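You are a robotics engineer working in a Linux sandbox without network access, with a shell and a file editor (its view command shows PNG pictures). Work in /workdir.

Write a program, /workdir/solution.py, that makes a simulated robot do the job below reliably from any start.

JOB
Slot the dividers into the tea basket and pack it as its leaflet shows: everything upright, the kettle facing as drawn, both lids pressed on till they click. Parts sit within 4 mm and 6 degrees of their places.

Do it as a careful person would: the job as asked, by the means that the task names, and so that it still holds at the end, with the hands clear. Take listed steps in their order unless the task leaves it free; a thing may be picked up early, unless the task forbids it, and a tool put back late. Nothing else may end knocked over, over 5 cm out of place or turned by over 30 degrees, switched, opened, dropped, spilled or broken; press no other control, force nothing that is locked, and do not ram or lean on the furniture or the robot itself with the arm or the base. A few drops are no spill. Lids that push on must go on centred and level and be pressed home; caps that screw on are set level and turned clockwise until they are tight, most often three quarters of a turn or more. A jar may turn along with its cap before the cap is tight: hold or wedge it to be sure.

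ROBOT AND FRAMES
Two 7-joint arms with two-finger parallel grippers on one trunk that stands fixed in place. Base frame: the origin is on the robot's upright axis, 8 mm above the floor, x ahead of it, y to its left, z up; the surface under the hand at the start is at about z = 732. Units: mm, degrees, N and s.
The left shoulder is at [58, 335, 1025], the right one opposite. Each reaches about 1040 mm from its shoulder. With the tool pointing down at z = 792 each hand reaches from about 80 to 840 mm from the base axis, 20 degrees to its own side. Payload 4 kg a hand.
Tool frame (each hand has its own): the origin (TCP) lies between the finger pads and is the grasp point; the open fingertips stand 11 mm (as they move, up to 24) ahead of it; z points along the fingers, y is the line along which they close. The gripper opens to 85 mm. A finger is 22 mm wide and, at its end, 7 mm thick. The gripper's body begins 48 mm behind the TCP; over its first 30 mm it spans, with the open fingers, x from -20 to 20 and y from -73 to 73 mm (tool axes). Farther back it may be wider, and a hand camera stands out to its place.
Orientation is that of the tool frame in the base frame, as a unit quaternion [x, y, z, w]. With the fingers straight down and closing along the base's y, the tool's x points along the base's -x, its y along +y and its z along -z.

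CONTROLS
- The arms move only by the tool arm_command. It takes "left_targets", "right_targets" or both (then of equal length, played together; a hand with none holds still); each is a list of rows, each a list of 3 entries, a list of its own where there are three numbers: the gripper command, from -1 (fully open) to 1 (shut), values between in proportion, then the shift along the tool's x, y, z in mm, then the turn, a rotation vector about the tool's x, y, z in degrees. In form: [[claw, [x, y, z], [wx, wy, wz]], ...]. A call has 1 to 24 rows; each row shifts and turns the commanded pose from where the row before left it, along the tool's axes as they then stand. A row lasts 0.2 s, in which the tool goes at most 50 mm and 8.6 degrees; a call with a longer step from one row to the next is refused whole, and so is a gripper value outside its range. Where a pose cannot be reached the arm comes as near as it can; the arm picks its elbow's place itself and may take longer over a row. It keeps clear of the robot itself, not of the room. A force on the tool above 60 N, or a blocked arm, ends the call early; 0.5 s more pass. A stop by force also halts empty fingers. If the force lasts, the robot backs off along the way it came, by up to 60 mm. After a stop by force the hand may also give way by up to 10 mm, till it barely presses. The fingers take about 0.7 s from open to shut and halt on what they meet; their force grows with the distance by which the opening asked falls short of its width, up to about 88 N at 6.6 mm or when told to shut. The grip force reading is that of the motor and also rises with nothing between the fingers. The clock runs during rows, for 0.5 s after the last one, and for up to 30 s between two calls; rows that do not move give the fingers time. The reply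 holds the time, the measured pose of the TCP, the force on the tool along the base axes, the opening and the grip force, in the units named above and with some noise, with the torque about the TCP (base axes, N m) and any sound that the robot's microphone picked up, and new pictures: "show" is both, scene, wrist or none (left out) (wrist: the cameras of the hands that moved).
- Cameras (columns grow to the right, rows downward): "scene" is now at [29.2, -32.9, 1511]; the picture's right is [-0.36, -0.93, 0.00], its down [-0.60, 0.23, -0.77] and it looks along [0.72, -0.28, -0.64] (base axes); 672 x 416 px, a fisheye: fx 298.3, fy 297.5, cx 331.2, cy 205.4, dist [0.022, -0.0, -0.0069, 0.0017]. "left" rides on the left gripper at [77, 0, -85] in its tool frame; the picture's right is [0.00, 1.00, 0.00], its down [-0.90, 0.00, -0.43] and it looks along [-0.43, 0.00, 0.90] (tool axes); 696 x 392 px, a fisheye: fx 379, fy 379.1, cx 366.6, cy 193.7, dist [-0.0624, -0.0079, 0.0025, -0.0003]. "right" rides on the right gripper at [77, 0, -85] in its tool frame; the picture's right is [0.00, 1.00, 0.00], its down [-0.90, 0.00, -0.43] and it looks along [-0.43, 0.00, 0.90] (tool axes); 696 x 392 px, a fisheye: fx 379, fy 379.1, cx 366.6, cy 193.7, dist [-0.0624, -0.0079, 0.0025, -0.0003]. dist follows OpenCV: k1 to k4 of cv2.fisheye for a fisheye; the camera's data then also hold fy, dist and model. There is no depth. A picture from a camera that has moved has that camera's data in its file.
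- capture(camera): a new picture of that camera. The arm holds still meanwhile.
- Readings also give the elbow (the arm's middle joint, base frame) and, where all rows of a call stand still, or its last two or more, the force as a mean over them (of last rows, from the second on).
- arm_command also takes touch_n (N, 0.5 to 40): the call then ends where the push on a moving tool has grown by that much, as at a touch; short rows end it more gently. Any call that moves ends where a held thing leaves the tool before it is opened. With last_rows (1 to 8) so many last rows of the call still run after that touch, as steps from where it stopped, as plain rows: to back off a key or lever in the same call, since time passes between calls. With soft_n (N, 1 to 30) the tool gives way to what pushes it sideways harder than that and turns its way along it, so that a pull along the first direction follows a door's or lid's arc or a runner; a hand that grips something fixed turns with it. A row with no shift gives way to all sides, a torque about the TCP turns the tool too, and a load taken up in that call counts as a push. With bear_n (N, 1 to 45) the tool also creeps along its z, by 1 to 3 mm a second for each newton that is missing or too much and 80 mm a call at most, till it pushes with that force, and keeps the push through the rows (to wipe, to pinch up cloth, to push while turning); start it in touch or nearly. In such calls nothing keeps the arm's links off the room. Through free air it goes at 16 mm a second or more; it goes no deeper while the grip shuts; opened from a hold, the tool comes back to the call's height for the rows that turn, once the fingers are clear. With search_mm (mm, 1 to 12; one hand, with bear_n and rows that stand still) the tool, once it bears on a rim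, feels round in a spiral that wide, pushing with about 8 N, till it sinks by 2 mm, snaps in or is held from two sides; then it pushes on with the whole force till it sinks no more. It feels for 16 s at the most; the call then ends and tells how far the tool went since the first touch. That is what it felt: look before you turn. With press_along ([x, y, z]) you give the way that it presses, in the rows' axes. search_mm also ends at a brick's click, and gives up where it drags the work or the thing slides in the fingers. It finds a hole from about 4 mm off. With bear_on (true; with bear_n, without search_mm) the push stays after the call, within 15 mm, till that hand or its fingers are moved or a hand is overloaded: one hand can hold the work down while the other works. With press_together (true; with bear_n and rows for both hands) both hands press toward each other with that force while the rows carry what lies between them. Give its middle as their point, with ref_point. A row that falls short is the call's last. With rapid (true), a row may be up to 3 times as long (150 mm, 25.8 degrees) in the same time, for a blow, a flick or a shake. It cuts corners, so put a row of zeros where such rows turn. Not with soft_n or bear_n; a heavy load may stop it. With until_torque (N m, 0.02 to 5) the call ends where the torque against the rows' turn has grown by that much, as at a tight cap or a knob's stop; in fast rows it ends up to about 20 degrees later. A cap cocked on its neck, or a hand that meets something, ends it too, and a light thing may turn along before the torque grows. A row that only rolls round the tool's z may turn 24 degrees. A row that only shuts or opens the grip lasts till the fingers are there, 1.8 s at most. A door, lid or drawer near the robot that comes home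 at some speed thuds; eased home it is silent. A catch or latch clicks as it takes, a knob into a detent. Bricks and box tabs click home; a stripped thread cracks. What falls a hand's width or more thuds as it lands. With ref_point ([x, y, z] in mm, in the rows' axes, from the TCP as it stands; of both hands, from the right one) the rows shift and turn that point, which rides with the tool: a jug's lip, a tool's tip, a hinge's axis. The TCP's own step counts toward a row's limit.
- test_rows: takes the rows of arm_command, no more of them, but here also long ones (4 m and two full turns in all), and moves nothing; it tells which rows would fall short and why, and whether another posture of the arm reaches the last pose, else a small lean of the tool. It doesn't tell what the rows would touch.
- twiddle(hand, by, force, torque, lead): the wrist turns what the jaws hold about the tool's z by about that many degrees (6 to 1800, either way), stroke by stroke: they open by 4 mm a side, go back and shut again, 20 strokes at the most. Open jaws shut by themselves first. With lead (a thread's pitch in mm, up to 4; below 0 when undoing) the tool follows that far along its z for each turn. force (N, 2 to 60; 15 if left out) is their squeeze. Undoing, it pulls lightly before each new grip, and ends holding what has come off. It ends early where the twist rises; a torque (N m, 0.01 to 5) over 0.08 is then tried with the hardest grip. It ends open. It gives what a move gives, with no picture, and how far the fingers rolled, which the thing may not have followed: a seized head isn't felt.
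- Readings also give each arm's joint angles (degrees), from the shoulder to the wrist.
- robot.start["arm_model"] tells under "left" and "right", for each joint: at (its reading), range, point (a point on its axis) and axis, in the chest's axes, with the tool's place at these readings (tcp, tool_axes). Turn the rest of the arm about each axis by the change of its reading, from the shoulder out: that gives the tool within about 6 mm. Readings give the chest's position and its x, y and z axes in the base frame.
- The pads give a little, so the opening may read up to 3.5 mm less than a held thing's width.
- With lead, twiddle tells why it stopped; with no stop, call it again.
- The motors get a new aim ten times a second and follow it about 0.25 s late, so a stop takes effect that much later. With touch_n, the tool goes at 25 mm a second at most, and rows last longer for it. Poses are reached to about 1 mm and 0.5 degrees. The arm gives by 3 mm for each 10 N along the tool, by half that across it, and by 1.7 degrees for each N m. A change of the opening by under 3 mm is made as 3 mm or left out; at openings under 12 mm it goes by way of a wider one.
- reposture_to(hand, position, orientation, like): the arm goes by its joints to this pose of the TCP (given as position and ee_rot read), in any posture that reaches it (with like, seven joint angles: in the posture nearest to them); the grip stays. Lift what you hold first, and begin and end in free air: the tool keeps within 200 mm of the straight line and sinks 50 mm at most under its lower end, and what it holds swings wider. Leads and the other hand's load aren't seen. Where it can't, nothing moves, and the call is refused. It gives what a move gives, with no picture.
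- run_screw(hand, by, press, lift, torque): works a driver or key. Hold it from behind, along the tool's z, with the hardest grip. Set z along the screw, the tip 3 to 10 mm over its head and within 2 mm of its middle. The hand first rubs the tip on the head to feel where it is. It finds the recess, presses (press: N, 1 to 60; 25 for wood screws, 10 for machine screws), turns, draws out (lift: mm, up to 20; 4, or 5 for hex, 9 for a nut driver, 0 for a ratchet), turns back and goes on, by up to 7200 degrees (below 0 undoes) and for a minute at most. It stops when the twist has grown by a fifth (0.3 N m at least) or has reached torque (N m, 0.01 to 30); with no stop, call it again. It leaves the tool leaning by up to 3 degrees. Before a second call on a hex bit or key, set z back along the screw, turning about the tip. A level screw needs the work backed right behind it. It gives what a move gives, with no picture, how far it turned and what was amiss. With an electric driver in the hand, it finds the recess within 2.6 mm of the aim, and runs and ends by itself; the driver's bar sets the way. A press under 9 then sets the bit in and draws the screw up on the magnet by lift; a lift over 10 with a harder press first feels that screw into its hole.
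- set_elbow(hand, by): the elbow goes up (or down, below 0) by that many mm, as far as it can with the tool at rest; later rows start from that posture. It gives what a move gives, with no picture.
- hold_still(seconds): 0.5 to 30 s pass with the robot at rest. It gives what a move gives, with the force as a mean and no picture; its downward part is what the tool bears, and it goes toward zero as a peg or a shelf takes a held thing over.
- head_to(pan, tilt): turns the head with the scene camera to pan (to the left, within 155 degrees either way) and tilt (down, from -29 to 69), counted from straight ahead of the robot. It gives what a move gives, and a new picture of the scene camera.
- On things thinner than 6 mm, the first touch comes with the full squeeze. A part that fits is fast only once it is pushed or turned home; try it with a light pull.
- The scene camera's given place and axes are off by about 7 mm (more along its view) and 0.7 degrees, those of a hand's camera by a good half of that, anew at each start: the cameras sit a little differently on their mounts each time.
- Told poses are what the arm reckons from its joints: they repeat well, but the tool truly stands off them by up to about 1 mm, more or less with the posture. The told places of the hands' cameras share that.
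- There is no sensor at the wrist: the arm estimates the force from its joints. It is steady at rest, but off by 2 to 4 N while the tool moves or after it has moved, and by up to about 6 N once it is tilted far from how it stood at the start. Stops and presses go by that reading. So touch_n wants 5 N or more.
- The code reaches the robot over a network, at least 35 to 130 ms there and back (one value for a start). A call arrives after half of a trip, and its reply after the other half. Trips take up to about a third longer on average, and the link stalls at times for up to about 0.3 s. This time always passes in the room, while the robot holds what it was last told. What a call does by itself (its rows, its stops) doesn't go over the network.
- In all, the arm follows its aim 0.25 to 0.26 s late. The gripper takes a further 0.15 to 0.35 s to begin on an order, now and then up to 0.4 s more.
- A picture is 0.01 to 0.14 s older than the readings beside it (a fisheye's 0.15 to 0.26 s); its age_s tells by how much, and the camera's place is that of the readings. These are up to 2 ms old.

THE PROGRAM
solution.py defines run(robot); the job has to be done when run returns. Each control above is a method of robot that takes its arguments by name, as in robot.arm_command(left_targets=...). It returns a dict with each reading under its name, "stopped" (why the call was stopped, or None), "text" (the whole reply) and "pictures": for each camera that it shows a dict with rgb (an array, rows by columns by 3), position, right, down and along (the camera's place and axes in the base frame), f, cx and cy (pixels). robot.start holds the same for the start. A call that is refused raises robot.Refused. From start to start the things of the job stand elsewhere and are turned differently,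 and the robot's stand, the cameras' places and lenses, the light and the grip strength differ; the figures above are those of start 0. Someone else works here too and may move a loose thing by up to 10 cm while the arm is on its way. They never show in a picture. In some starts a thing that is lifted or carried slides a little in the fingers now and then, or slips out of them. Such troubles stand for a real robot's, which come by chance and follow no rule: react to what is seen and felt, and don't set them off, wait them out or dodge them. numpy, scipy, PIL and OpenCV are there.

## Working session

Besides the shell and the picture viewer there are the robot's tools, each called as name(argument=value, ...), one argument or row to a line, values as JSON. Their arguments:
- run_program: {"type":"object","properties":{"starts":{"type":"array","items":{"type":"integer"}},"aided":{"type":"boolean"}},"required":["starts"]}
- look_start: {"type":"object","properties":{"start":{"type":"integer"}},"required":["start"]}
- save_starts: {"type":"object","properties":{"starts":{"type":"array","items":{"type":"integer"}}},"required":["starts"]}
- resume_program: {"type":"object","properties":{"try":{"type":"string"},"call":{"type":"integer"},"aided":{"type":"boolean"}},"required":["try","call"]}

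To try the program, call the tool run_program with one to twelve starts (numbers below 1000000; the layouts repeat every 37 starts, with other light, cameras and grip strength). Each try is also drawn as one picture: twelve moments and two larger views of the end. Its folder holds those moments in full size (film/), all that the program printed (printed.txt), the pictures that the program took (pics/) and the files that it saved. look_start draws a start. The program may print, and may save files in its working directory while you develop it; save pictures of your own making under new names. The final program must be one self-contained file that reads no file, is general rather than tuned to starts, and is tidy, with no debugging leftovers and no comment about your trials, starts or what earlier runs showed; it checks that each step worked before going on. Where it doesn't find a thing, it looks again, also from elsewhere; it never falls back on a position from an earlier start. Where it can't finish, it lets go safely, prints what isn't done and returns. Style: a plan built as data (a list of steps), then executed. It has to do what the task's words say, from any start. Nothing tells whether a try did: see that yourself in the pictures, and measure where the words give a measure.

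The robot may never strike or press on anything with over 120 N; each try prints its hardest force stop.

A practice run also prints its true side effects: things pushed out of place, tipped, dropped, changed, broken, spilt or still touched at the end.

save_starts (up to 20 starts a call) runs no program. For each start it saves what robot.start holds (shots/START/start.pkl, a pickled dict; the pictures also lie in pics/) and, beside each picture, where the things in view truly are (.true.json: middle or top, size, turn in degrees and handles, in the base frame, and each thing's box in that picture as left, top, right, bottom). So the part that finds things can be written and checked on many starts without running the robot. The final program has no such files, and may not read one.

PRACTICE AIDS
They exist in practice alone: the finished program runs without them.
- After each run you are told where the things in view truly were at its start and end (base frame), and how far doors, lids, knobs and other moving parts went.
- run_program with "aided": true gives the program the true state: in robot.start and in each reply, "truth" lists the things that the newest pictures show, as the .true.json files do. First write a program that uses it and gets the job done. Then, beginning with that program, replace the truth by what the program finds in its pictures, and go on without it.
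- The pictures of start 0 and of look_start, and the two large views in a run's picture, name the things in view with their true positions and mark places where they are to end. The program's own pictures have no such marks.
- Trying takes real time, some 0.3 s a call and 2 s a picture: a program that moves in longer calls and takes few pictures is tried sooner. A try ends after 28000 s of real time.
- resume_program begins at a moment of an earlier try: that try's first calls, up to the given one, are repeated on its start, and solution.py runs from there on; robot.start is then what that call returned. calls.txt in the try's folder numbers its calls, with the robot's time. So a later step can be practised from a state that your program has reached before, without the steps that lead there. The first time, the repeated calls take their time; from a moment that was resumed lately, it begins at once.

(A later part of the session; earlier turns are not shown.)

run_program(
  starts=[109,112,113,117,119,120,124,128,129,132],
)

```text
start 109: the program ran to its end; ended at 776 s after 622 calls; force stops 0; side effects: none; picture: runs/027_start109/film.png
truly, at the start (base frame, mm): purple tea basket middle [584.0, -47.0, 787.0], turned -98.0 degrees; short yellow divider middle [608.0, 382.0, 787.0], turned -8.0 degrees; notched blue divider middle [603.0, 348.0, 787.0], turned -8.0 degrees; short yellow divider middle [599.0, 315.0, 787.0], turned -8.0 degrees; plain white divider middle [594.0, 281.0, 787.0], turned -8.0 degrees; small travel kettle middle [641.0, 191.0, 819.0], turned -98.0 degrees; small tea glass middle [625.0, -295.0, 801.0], turned 82.0 degrees; small fluted cup middle [545.0, -349.0, 792.0], turned 80.0 degrees; small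 tea glass middle [635.0, -390.0, 801.0], turned 173.0 degrees; small fluted cup middle [513.0, -436.0, 792.0], turned -118.0 degrees; square sugar tub middle [369.0, -211.0, 789.0], turned -140.0 degrees; blue tissue pack middle [426.0, -67.0, 799.0], turned -30.0 degrees; black kettle lid middle [451.0, 199.0, 775.0], turned -83.0 degrees; pink tub lid middle [412.0, -317.0, 765.0], turned -39.0 degrees; wooden packing board middle [551.0, -27.0, 754.0], turned -98.0 degrees; divider stand middle [601.0, 332.0, 768.0], turned -98.0 degrees
truly, at the end (base frame, mm): purple tea basket middle [583.0, -49.0, 787.0], turned -98.0 degrees; short yellow divider middle [606.0, -122.0, 785.0], turned 82.0 degrees; notched blue divider middle [574.0, -117.0, 785.0], turned 172.0 degrees; short yellow divider middle [541.0, -112.0, 785.0], turned 82.0 degrees; plain white divider middle [584.0, -45.0, 785.0], turned -8.0 degrees; small travel kettle middle [592.0, 25.0, 823.0], turned -97.0 degrees; small tea glass middle [633.0, -162.0, 805.0], turned 83.0 degrees; small fluted cup middle [579.0, -81.0, 796.0], turned 81.0 degrees; small tea glass middle [643.0, -90.0, 805.0], turned 173.0 degrees; small fluted cup middle [568.0, -152.0, 796.0], turned -118.0 degrees; square sugar tub middle [515.0, -71.0, 793.0], turned -97.0 degrees; blue tissue pack middle [504.0, -144.0, 803.0], turned -98.0 degrees; black kettle lid middle [608.0, 23.0, 892.0], turned -81.0 degrees; pink tub lid middle [515.0, -71.0, 822.0], turned -8.0 degrees; divider stand middle [601.0, 331.0, 768.0], turned -98.0 degrees
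The basket is packed.

start 112: the program ran to its end; ended at 768 s after 621 calls; force stops 0; side effects: none; picture: runs/027_start112/film.png
truly, at the start (base frame, mm): purple tea basket middle [547.0, 26.0, 778.0], turned -77.0 degrees; short yellow divider middle [414.0, 434.0, 778.0], turned 13.0 degrees; notched blue divider middle [422.0, 401.0, 778.0], turned 13.0 degrees; short yellow divider middle [430.0, 368.0, 778.0], turned 13.0 degrees; plain white divider middle [438.0, 335.0, 778.0], turned 13.0 degrees; small travel kettle middle [514.0, 268.0, 811.0], turned -77.0 degrees; small tea glass middle [690.0, -170.0, 792.0], turned 5.0 degrees; small fluted cup middle [611.0, -231.0, 783.0], turned 12.0 degrees; small tea glass middle [701.0, -293.0, 792.0], turned 103.0 degrees; small fluted cup middle [613.0, -342.0, 783.0], turned 44.0 degrees; square sugar tub middle [441.0, -209.0, 780.0], turned -67.0 degrees; blue tissue pack middle [381.0, -8.0, 790.0], turned -12.0 degrees; black kettle lid middle [364.0, 213.0, 766.0], turned 103.0 degrees; pink tub lid middle [472.0, -327.0, 757.0], turned 13.0 degrees; wooden packing board middle [510.0, 32.0, 745.0], turned -77.0 degrees; divider stand middle [426.0, 384.0, 759.0], turned -77.0 degrees
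truly, at the end (base frame, mm): purple tea basket middle [546.0, 27.0, 778.0], turned -76.0 degrees; short yellow divider middle [595.0, -31.0, 776.0], turned -76.0 degrees; notched blue divider middle [563.0, -39.0, 776.0], turned 14.0 degrees; short yellow divider middle [531.0, -47.0, 776.0], turned 104.0 degrees; plain white divider middle [546.0, 31.0, 776.0], turned 14.0 degrees; small travel kettle middle [528.0, 98.0, 815.0], turned -76.0 degrees; small tea glass middle [636.0, -59.0, 796.0], turned 3.0 degrees; small fluted cup middle [554.0, -4.0, 787.0], turned 14.0 degrees; small tea glass middle [618.0, 13.0, 796.0], turned 108.0 degrees; small fluted cup middle [572.0, -74.0, 787.0], turned 73.0 degrees; square sugar tub middle [492.0, -19.0, 784.0], turned -77.0 degrees; blue tissue pack middle [509.0, -90.0, 794.0], turned -76.0 degrees; black kettle lid middle [544.0, 102.0, 883.0], turned 104.0 degrees; pink tub lid middle [492.0, -19.0, 813.0], turned 14.0 degrees; divider stand middle [425.0, 385.0, 759.0], turned -77.0 degrees; chrome thumb nut middle [478.0, 564.0, 749.0], turned 102.0 degrees
The basket is packed.

start 113: the program ran to its end; ended at 792 s after 656 calls; force stops 0; side effects: none; picture: runs/027_start113/film.png
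truly, at the start (base frame, mm): purple tea basket middle [510.0, -15.0, 781.0], turned -81.0 degrees; short yellow divider middle [409.0, 402.0, 781.0], turned 9.0 degrees; notched blue divider middle [414.0, 369.0, 781.0], turned 9.0 degrees; short yellow divider middle [419.0, 335.0, 781.0], turned 9.0 degrees; plain white divider middle [424.0, 302.0, 781.0], turned 9.0 degrees; small travel kettle middle [496.0, 229.0, 814.0], turned -81.0 degrees; small tea glass middle [638.0, -215.0, 795.0], turned 90.0 degrees; small fluted cup middle [513.0, -238.0, 786.0], turned 63.0 degrees; small tea glass middle [638.0, -344.0, 795.0], turned 99.0 degrees; small fluted cup middle [557.0, -327.0, 786.0], turned -70.0 degrees; square sugar tub middle [374.0, -286.0, 783.0], turned -111.0 degrees; blue tissue pack middle [303.0, 128.0, 793.0], turned -33.0 degrees; black kettle lid middle [327.0, -22.0, 769.0], turned -66.0 degrees; pink tub lid middle [621.0, -443.0, 755.0], turned 159.0 degrees; wooden packing board middle [473.0, -6.0, 748.0], turned -81.0 degrees; divider stand middle [417.0, 352.0, 762.0], turned -81.0 degrees
truly, at the end (base frame, mm): purple tea basket middle [511.0, -15.0, 781.0], turned -80.0 degrees; short yellow divider middle [554.0, -77.0, 779.0], turned 100.0 degrees; notched blue divider middle [522.0, -83.0, 779.0], turned 10.0 degrees; short yellow divider middle [490.0, -89.0, 779.0], turned 100.0 degrees; plain white divider middle [510.0, -11.0, 779.0], turned 10.0 degrees; small travel kettle middle [498.0, 57.0, 818.0], turned -81.0 degrees; small tea glass middle [582.0, -36.0, 799.0], turned 86.0 degrees; small fluted cup middle [516.0, -48.0, 790.0], turned 64.0 degrees; small tea glass middle [593.0, -109.0, 799.0], turned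 99.0 degrees; small fluted cup middle [528.0, -118.0, 790.0], turned -117.0 degrees; square sugar tub middle [452.0, -59.0, 787.0], turned -80.0 degrees; blue tissue pack middle [464.0, -130.0, 797.0], turned -80.0 degrees; black kettle lid middle [514.0, 62.0, 890.0], turned -64.0 degrees; pink tub lid middle [452.0, -59.0, 816.0], turned 100.0 degrees; divider stand middle [417.0, 350.0, 762.0], turned -81.0 degrees; chrome thumb nut middle [482.0, 537.0, 752.0], turned 96.0 degrees
The basket is packed.

start 117: the program ran to its end; ended at 960 s after 722 calls; force stops 0; side effects: none; picture: runs/027_start117/film.png
truly, at the start (base frame, mm): purple tea basket middle [520.0, -18.0, 783.0], turned -99.0 degrees; short yellow divider middle [549.0, 410.0, 782.0], turned -9.0 degrees; notched blue divider middle [544.0, 376.0, 782.0], turned -9.0 degrees; short yellow divider middle [539.0, 343.0, 782.0], turned -9.0 degrees; plain white divider middle [534.0, 309.0, 782.0], turned -9.0 degrees; small travel kettle middle [580.0, 218.0, 815.0], turned -99.0 degrees; small tea glass middle [558.0, -267.0, 797.0], turned 81.0 degrees; small fluted cup middle [460.0, -252.0, 787.0], turned 81.0 degrees; small tea glass middle [521.0, -351.0, 797.0], turned -87.0 degrees; small fluted cup middle [444.0, -356.0, 787.0], turned 81.0 degrees; square sugar tub middle [243.0, -273.0, 768.0], turned -75.0 degrees; blue tissue pack middle [361.0, 78.0, 794.0], turned 131.0 degrees; black kettle lid middle [392.0, 231.0, 770.0], turned 1.0 degrees; pink tub lid middle [368.0, -425.0, 759.0], turned 178.0 degrees; wooden packing board middle [488.0, 2.0, 749.0], turned -99.0 degrees; divider stand middle [541.0, 360.0, 763.0], turned -99.0 degrees
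truly, at the end (base frame, mm): purple tea basket middle [520.0, -18.0, 783.0], turned -99.0 degrees; short yellow divider middle [541.0, -90.0, 780.0], turned 81.0 degrees; notched blue divider middle [509.0, -86.0, 780.0], turned -9.0 degrees; short yellow divider middle [477.0, -81.0, 780.0], turned 82.0 degrees; plain white divider middle [520.0, -13.0, 780.0], turned 171.0 degrees; small travel kettle middle [530.0, 55.0, 819.0], turned -99.0 degrees; small tea glass middle [579.0, -59.0, 801.0], turned 85.0 degrees; small fluted cup middle [515.0, -49.0, 791.0], turned 81.0 degrees; small tea glass middle [569.0, -132.0, 801.0], turned -84.0 degrees; small fluted cup middle [504.0, -121.0, 791.0], turned 141.0 degrees; square sugar tub middle [450.0, -40.0, 788.0], turned -7.0 degrees; blue tissue pack middle [438.0, -114.0, 798.0], turned 82.0 degrees; black kettle lid middle [546.0, 53.0, 888.0], turned 0.0 degrees; pink tub lid middle [450.0, -40.0, 817.0], turned -98.0 degrees; divider stand middle [541.0, 360.0, 763.0], turned -99.0 degrees; chrome thumb nut middle [646.0, 517.0, 753.0], turned 81.0 degrees
The basket is packed.

start 119: the program ran to its end; ended at 1085 s after 822 calls; force stops 0; side effects: none; picture: runs/027_start119/film.png
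truly, at the start (base frame, mm): purple tea basket middle [542.0, 48.0, 779.0], turned -85.0 degrees; short yellow divider middle [470.0, 472.0, 779.0], turned 5.0 degrees; notched blue divider middle [473.0, 438.0, 779.0], turned 5.0 degrees; short yellow divider middle [476.0, 404.0, 779.0], turned 5.0 degrees; plain white divider middle [479.0, 370.0, 779.0], turned 5.0 degrees; small travel kettle middle [545.0, 293.0, 811.0], turned -85.0 degrees; small tea glass middle [576.0, -437.0, 765.0], turned 28.0 degrees; small fluted cup middle [682.0, -254.0, 784.0], turned -105.0 degrees; small tea glass middle [647.0, -442.0, 765.0], turned -5.0 degrees; small fluted cup middle [547.0, -297.0, 784.0], turned 95.0 degrees; square sugar tub middle [486.0, -187.0, 781.0], turned -33.0 degrees; blue tissue pack middle [379.0, -263.0, 791.0], turned -94.0 degrees; black kettle lid middle [362.0, -16.0, 767.0], turned 168.0 degrees; pink tub lid middle [398.0, -342.0, 757.0], turned -153.0 degrees; wooden packing board middle [506.0, 60.0, 746.0], turned -85.0 degrees; divider stand middle [475.0, 421.0, 760.0], turned -85.0 degrees
truly, at the end (base frame, mm): purple tea basket middle [543.0, 51.0, 779.0], turned -85.0 degrees; short yellow divider middle [582.0, -15.0, 777.0], turned -85.0 degrees; notched blue divider middle [549.0, -18.0, 777.0], turned 5.0 degrees; short yellow divider middle [516.0, -21.0, 777.0], turned -85.0 degrees; plain white divider middle [542.0, 55.0, 777.0], turned 5.0 degrees; small travel kettle middle [536.0, 122.0, 815.0], turned -84.0 degrees; small tea glass middle [619.0, -48.0, 797.0], turned 100.0 degrees; small fluted cup middle [547.0, 20.0, 788.0], turned -106.0 degrees; small tea glass middle [612.0, 26.0, 797.0], turned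 -81.0 degrees; small fluted cup middle [553.0, -54.0, 788.0], turned 94.0 degrees; square sugar tub middle [481.0, 14.0, 785.0], turned 6.0 degrees; blue tissue pack middle [488.0, -61.0, 795.0], turned -84.0 degrees; black kettle lid middle [552.0, 124.0, 884.0], turned 170.0 degrees; pink tub lid middle [481.0, 14.0, 814.0], turned -84.0 degrees; divider stand middle [474.0, 421.0, 760.0], turned -85.0 degrees; chrome thumb nut middle [536.0, 578.0, 750.0], turned 94.0 degrees
The basket is packed.

start 120: the program ran to its end; ended at 768 s after 610 calls; force stops 0; side effects: none; picture: runs/027_start120/film.png
truly, at the start (base frame, mm): purple tea basket middle [574.0, -15.0, 787.0], turned -81.0 degrees; short yellow divider middle [473.0, 402.0, 786.0], turned 9.0 degrees; notched blue divider middle [479.0, 368.0, 786.0], turned 9.0 degrees; short yellow divider middle [484.0, 335.0, 786.0], turned 9.0 degrees; plain white divider middle [489.0, 301.0, 786.0], turned 9.0 degrees; small travel kettle middle [560.0, 228.0, 819.0], turned -81.0 degrees; small tea glass middle [686.0, -241.0, 801.0], turned 99.0 degrees; small fluted cup middle [587.0, -256.0, 791.0], turned 99.0 degrees; small tea glass middle [694.0, -398.0, 801.0], turned -75.0 degrees; small fluted cup middle [691.0, -320.0, 791.0], turned 25.0 degrees; square sugar tub middle [383.0, -166.0, 784.0], turned -133.0 degrees; blue tissue pack middle [549.0, -373.0, 798.0], turned 36.0 degrees; black kettle lid middle [348.0, 203.0, 774.0], turned 103.0 degrees; pink tub lid middle [445.0, -410.0, 765.0], turned 135.0 degrees; wooden packing board middle [538.0, -6.0, 753.0], turned -81.0 degrees; divider stand middle [481.0, 352.0, 767.0], turned -81.0 degrees
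truly, at the end (base frame, mm): purple tea basket middle [574.0, -10.0, 787.0], turned -81.0 degrees; short yellow divider middle [617.0, -73.0, 784.0], turned 99.0 degrees; notched blue divider middle [585.0, -78.0, 784.0], turned 9.0 degrees; short yellow divider middle [552.0, -84.0, 784.0], turned 99.0 degrees; plain white divider middle [573.0, -6.0, 784.0], turned 9.0 degrees; small travel kettle middle [560.0, 61.0, 823.0], turned -81.0 degrees; small tea glass middle [644.0, -30.0, 805.0], turned 94.0 degrees; small fluted cup middle [591.0, -114.0, 795.0], turned 54.0 degrees; small tea glass middle [655.0, -103.0, 805.0], turned -73.0 degrees; small fluted cup middle [578.0, -42.0, 795.0], turned 25.0 degrees; square sugar tub middle [514.0, -50.0, 792.0], turned -80.0 degrees; blue tissue pack middle [525.0, -123.0, 802.0], turned 99.0 degrees; black kettle lid middle [576.0, 64.0, 892.0], turned 104.0 degrees; pink tub lid middle [514.0, -50.0, 821.0], turned 100.0 degrees; divider stand middle [481.0, 352.0, 767.0], turned -81.0 degrees; chrome thumb nut middle [542.0, 500.0, 757.0], turned 97.0 degrees
The basket is packed.

start 124: the program ran to its end; ended at 758 s after 609 calls; force stops 0; side effects: none; picture: runs/027_start124/film.png
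truly, at the start (base frame, mm): purple tea basket middle [515.0, -51.0, 776.0], turned -99.0 degrees; short yellow divider middle [544.0, 377.0, 776.0], turned -9.0 degrees; notched blue divider middle [539.0, 343.0, 776.0], turned -9.0 degrees; short yellow divider middle [534.0, 310.0, 776.0], turned -9.0 degrees; plain white divider middle [529.0, 276.0, 776.0], turned -9.0 degrees; small travel kettle middle [661.0, 167.0, 809.0], turned -101.0 degrees; small tea glass middle [590.0, -275.0, 790.0], turned -9.0 degrees; small fluted cup middle [470.0, -317.0, 781.0], turned -144.0 degrees; small tea glass middle [532.0, -427.0, 790.0], turned 77.0 degrees; small fluted cup middle [445.0, -424.0, 781.0], turned 132.0 degrees; square sugar tub middle [371.0, 65.0, 778.0], turned 62.0 degrees; blue tissue pack middle [327.0, -128.0, 788.0], turned -162.0 degrees; black kettle lid middle [390.0, 234.0, 764.0], turned 154.0 degrees; pink tub lid middle [298.0, -370.0, 755.0], turned -119.0 degrees; divider stand middle [537.0, 327.0, 757.0], turned -99.0 degrees; tea basket leaflet middle [750.0, -310.0, 871.0], turned -97.0 degrees
truly, at the end (base frame, mm): purple tea basket middle [517.0, -48.0, 776.0], turned -98.0 degrees; short yellow divider middle [540.0, -121.0, 774.0], turned 82.0 degrees; notched blue divider middle [507.0, -116.0, 774.0], turned -8.0 degrees; short yellow divider middle [475.0, -111.0, 774.0], turned 82.0 degrees; plain white divider middle [517.0, -44.0, 774.0], turned -8.0 degrees; small travel kettle middle [526.0, 25.0, 813.0], turned -97.0 degrees; small tea glass middle [577.0, -88.0, 794.0], turned -7.0 degrees; small fluted cup middle [502.0, -153.0, 785.0], turned -143.0 degrees; small tea glass middle [568.0, -161.0, 794.0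], turned 75.0 degrees; small fluted cup middle [512.0, -80.0, 785.0], turned 134.0 degrees; square sugar tub middle [447.0, -71.0, 782.0], turned 83.0 degrees; blue tissue pack middle [438.0, -141.0, 792.0], turned -98.0 degrees; black kettle lid middle [542.0, 23.0, 881.0], turned 154.0 degrees; pink tub lid middle [447.0, -71.0, 811.0], turned -97.0 degrees; divider stand middle [537.0, 327.0, 757.0], turned -99.0 degrees; chrome thumb nut middle [637.0, 479.0, 747.0], turned 81.0 degrees
The basket is packed.

start 128: the program ran to its end; ended at 964 s after 700 calls; force stops 0; side effects: none; picture: runs/027_start128/film.png
truly, at the start (base frame, mm): purple tea basket middle [548.0, 73.0, 784.0], turned -80.0 degrees; short yellow divider middle [439.0, 489.0, 784.0], turned 10.0 degrees; notched blue divider middle [445.0, 455.0, 784.0], turned 10.0 degrees; short yellow divider middle [451.0, 422.0, 784.0], turned 10.0 degrees; plain white divider middle [457.0, 388.0, 784.0], turned 10.0 degrees; small travel kettle middle [530.0, 317.0, 816.0], turned -80.0 degrees; small tea glass middle [694.0, -126.0, 798.0], turned 75.0 degrees; small fluted cup middle [565.0, -167.0, 789.0], turned 100.0 degrees; small tea glass middle [670.0, -236.0, 798.0], turned -36.0 degrees; small fluted cup middle [622.0, -416.0, 772.0], turned -171.0 degrees; square sugar tub middle [428.0, -115.0, 786.0], turned 24.0 degrees; blue tissue pack middle [547.0, -261.0, 796.0], turned -60.0 degrees; black kettle lid middle [320.0, 262.0, 772.0], turned 25.0 degrees; pink tub lid middle [415.0, -329.0, 760.0], turned 75.0 degrees; divider stand middle [448.0, 438.0, 765.0], turned -80.0 degrees; wooden packing board middle [511.0, 82.0, 751.0], turned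 -80.0 degrees
truly, at the end (base frame, mm): purple tea basket middle [548.0, 74.0, 784.0], turned -80.0 degrees; short yellow divider middle [593.0, 12.0, 782.0], turned -80.0 degrees; notched blue divider middle [561.0, 6.0, 782.0], turned 11.0 degrees; short yellow divider middle [529.0, 0.0, 782.0], turned -80.0 degrees; plain white divider middle [547.0, 78.0, 782.0], turned 10.0 degrees; small travel kettle middle [534.0, 145.0, 820.0], turned -80.0 degrees; small tea glass middle [632.0, -17.0, 802.0], turned 72.0 degrees; small fluted cup middle [553.0, 43.0, 793.0], turned 101.0 degrees; small tea glass middle [619.0, 54.0, 802.0], turned -34.0 degrees; small fluted cup middle [566.0, -29.0, 793.0], turned -124.0 degrees; square sugar tub middle [491.0, 32.0, 790.0], turned 10.0 degrees; blue tissue pack middle [502.0, -40.0, 800.0], turned -79.0 degrees; black kettle lid middle [549.0, 148.0, 889.0], turned 26.0 degrees; pink tub lid middle [491.0, 32.0, 819.0], turned 100.0 degrees; divider stand middle [448.0, 439.0, 765.0], turned -80.0 degrees; chrome thumb nut middle [493.0, 594.0, 755.0], turned 99.0 degrees
The basket is packed.

start 129: the program ran to its end; ended at 873 s after 671 calls; force stops 0; side effects: none; picture: runs/027_start129/film.png
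truly, at the start (base frame, mm): purple tea basket middle [548.0, -52.0, 784.0], turned -101.0 degrees; short yellow divider middle [594.0, 375.0, 784.0], turned -11.0 degrees; notched blue divider middle [587.0, 342.0, 784.0], turned -11.0 degrees; short yellow divider middle [581.0, 308.0, 784.0], turned -11.0 degrees; plain white divider middle [575.0, 275.0, 784.0], turned -11.0 degrees; small travel kettle middle [617.0, 182.0, 817.0], turned -101.0 degrees; small tea glass middle [603.0, -305.0, 798.0], turned -118.0 degrees; small fluted cup middle [479.0, -283.0, 789.0], turned 79.0 degrees; small tea glass middle [583.0, -455.0, 798.0], turned 58.0 degrees; small fluted cup middle [507.0, -390.0, 789.0], turned -7.0 degrees; square sugar tub middle [388.0, -314.0, 786.0], turned -43.0 degrees; blue tissue pack middle [329.0, 36.0, 786.0], turned 21.0 degrees; black kettle lid middle [420.0, 162.0, 772.0], turned 103.0 degrees; pink tub lid middle [350.0, -418.0, 763.0], turned 131.0 degrees; wooden packing board middle [517.0, -31.0, 751.0], turned -101.0 degrees; divider stand middle [584.0, 325.0, 765.0], turned -101.0 degrees
truly, at the end (base frame, mm): purple tea basket middle [549.0, -50.0, 784.0], turned -101.0 degrees; short yellow divider middle [568.0, -124.0, 782.0], turned 80.0 degrees; notched blue divider middle [536.0, -118.0, 782.0], turned -11.0 degrees; short yellow divider middle [504.0, -111.0, 782.0], turned 79.0 degrees; plain white divider middle [549.0, -46.0, 782.0], turned -11.0 degrees; small travel kettle middle [561.0, 22.0, 821.0], turned -101.0 degrees; small tea glass middle [608.0, -94.0, 802.0], turned -117.0 degrees; small fluted cup middle [543.0, -82.0, 793.0], turned 78.0 degrees; small tea glass middle [593.0, -166.0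, 802.0], turned 57.0 degrees; small fluted cup middle [529.0, -153.0, 793.0], turned -22.0 degrees; square sugar tub middle [478.0, -70.0, 790.0], turned -11.0 degrees; blue tissue pack middle [464.0, -142.0, 800.0], turned 80.0 degrees; black kettle lid middle [576.0, 19.0, 889.0], turned 103.0 degrees; pink tub lid middle [478.0, -70.0, 819.0], turned 170.0 degrees; divider stand middle [584.0, 325.0, 765.0], turned -101.0 degrees
The basket is packed.

start 132: the program ran to its end; ended at 895 s after 646 calls; force stops 0; side effects: none; picture: runs/027_start132/film.png
truly, at the start (base frame, mm): purple tea basket middle [487.0, 111.0, 773.0], turned -84.0 degrees; short yellow divider middle [410.0, 533.0, 773.0], turned 6.0 degrees; notched blue divider middle [413.0, 500.0, 773.0], turned 6.0 degrees; short yellow divider middle [416.0, 466.0, 773.0], turned 6.0 degrees; plain white divider middle [420.0, 432.0, 773.0], turned 6.0 degrees; small travel kettle middle [487.0, 355.0, 805.0], turned -84.0 degrees; small tea glass middle [566.0, -131.0, 787.0], turned 122.0 degrees; small fluted cup middle [542.0, -378.0, 762.0], turned -176.0 degrees; small tea glass middle [596.0, -225.0, 787.0], turned 96.0 degrees; small fluted cup middle [497.0, -235.0, 778.0], turned 96.0 degrees; square sugar tub middle [321.0, -170.0, 775.0], turned -132.0 degrees; blue tissue pack middle [320.0, -9.0, 785.0], turned -73.0 degrees; black kettle lid middle [298.0, 270.0, 761.0], turned 95.0 degrees; pink tub lid middle [417.0, -235.0, 751.0], turned -12.0 degrees; divider stand middle [415.0, 483.0, 754.0], turned -84.0 degrees; wooden packing board middle [451.0, 122.0, 740.0], turned -84.0 degrees
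truly, at the end (base frame, mm): purple tea basket middle [486.0, 115.0, 773.0], turned -84.0 degrees; short yellow divider middle [525.0, 49.0, 771.0], turned -84.0 degrees; notched blue divider middle [493.0, 46.0, 771.0], turned 6.0 degrees; short yellow divider middle [461.0, 43.0, 771.0], turned -84.0 degrees; plain white divider middle [486.0, 118.0, 771.0], turned 6.0 degrees; small travel kettle middle [487.0, 355.0, 805.0], turned -84.0 degrees; small tea glass middle [566.0, -131.0, 787.0], turned 122.0 degrees; small fluted cup middle [479.0, -156.0, 771.0], turned -129.0 degrees; small tea glass middle [596.0, -225.0, 787.0], turned 96.0 degrees; small fluted cup middle [490.0, 83.0, 782.0], turned 98.0 degrees; square sugar tub middle [321.0, -170.0, 775.0], turned -132.0 degrees; blue tissue pack middle [320.0, -9.0, 785.0], turned -73.0 degrees; black kettle lid middle [298.0, 270.0, 761.0], turned 95.0 degrees; pink tub lid middle [417.0, -235.0, 751.0], turned -12.0 degrees; divider stand middle [415.0, 484.0, 754.0], turned -85.0 degrees
Stopped: a part keeps ending up out of place.
Not done: cup, sugar tub, pink lid, tissue pack, glass, glass, kettle, kettle lid.
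```

```bash
cd /workdir; ls runs/027_start132 runs/027_start132/pics | head -30; ls runs/027_start132/pics | wc -l; cat dev/chk.py; tail -150 runs/027_start132/calls.txt | cut -c1-110 | head -60
```

```text
runs/027_start132:
calls.txt
film
film.png
pics
printed.txt
solution.py

runs/027_start132/pics:
000_left.json
000_left.png
000_right.json
000_right.png
000_scene.json
000_scene.png
004_scene.json
004_scene.png
014_left.json
014_left.png
018_left.json
018_left.png
024_left.json
024_left.png
028_left.json
028_left.png
044_left.json
044_left.png
050_left.json
050_left.png
060_right.json
222
"""chk.py RUNPREFIX: final errors (mm, basket frame) from the last truths of aided runs"""
from lk import *
for d in sorted(glob.glob('/workdir/runs/%s*'%sys.argv[1]),key=lambda d:int(d.split('start')[1])):
    D=load(os.path.basename(d)); T=max([e['truth'] or [] for e in D['log'][-3:]][::-1],key=len)
    b=[t for t in T if 'purple' in t['name']]
    if not b: print(d,'no basket'); continue
    own=[p for n,p,h in D['parts'] if n=='basket'][0]; B=shift(*b[0]['centre'][:2],own[2,3])@turn(z=heading(own)); out=['basket %s %.1f'%((own[:2,3]-B[:2,3]).round(1),(heading(own)-b[0]['yaw']+180)%360-180)]
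    at={BASKET:B}
    for s in PLAN:
        if s.kind.name[:4]=="shut": continue
        g=at[s.on]@s.place; at[s.kind]=g; m=apply(g,s.kind.shape.middle); c=[t for t in T if NAMES.get(t['name'])==s.kind.name]
        if not c: out.append(s.kind.name+'?'); continue
        t=min(c,key=lambda t:np.linalg.norm(t['centre']-m)); e=(t['centre']-m)@B[:3,:3]; per=360/s.kind.symmetry
        y=0 if s.kind.symmetry==ROUND else (t['yaw']-heading(g)+per/2)%per-per/2
        if np.linalg.norm(e)>1.9 or abs(y)>2 or t['tilt']>1: out.append('%s %s y%.0f t%d'%(s.kind.name,e.round(1),y,t['tilt']))
    print(os.path.basename(d),'; '.join(out))
497 701.5 s arm_command
498 702.8 s arm_command
499 703.6 s arm_command
500 703.7 s capture
501 704.9 s arm_command
502 706.2 s arm_command
503 707.4 s arm_command
504 708.2 s arm_command
505 708.3 s capture
506 722.6 s arm_command
507 723.4 s arm_command
508 724.1 s arm_command
509 724.2 s capture
510 725.5 s arm_command
511 729.3 s arm_command
512 730.2 s arm_command
513 731.0 s arm_command
514 731.8 s arm_command
515 731.8 s capture
516 733.1 s arm_command
517 734.0 s arm_command
518 735.4 s arm_command
519 736.2 s arm_command
520 737.0 s arm_command
521 737.9 s arm_command
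522 738.7 s arm_command
523 738.7 s capture
524 739.5 s arm_command
525 739.6 s capture
526 740.5 s arm_command
527 741.3 s arm_command
528 743.6 s arm_command
529 744.4 s arm_command
530 745.2 s arm_command
531 746.4 s arm_command
532 747.2 s arm_command
533 747.3 s capture
534 748.3 s arm_command
535 749.7 s arm_command
536 751.0 s arm_command
537 751.8 s arm_command
538 751.9 s capture
539 766.5 s arm_command
540 767.3 s arm_command
541 768.1 s arm_command
542 768.9 s arm_command
543 769.6 s arm_command
544 769.7 s capture
545 771.0 s arm_command
546 771.8 s arm_command
547 772.5 s arm_command
548 776.3 s arm_command
549 777.1 s arm_command
550 777.9 s arm_command
551 778.6 s arm_command
552 778.7 s capture
553 779.9 s arm_command
554 780.9 s arm_command
555 782.3 s arm_command
556 783.1 s arm_command
```

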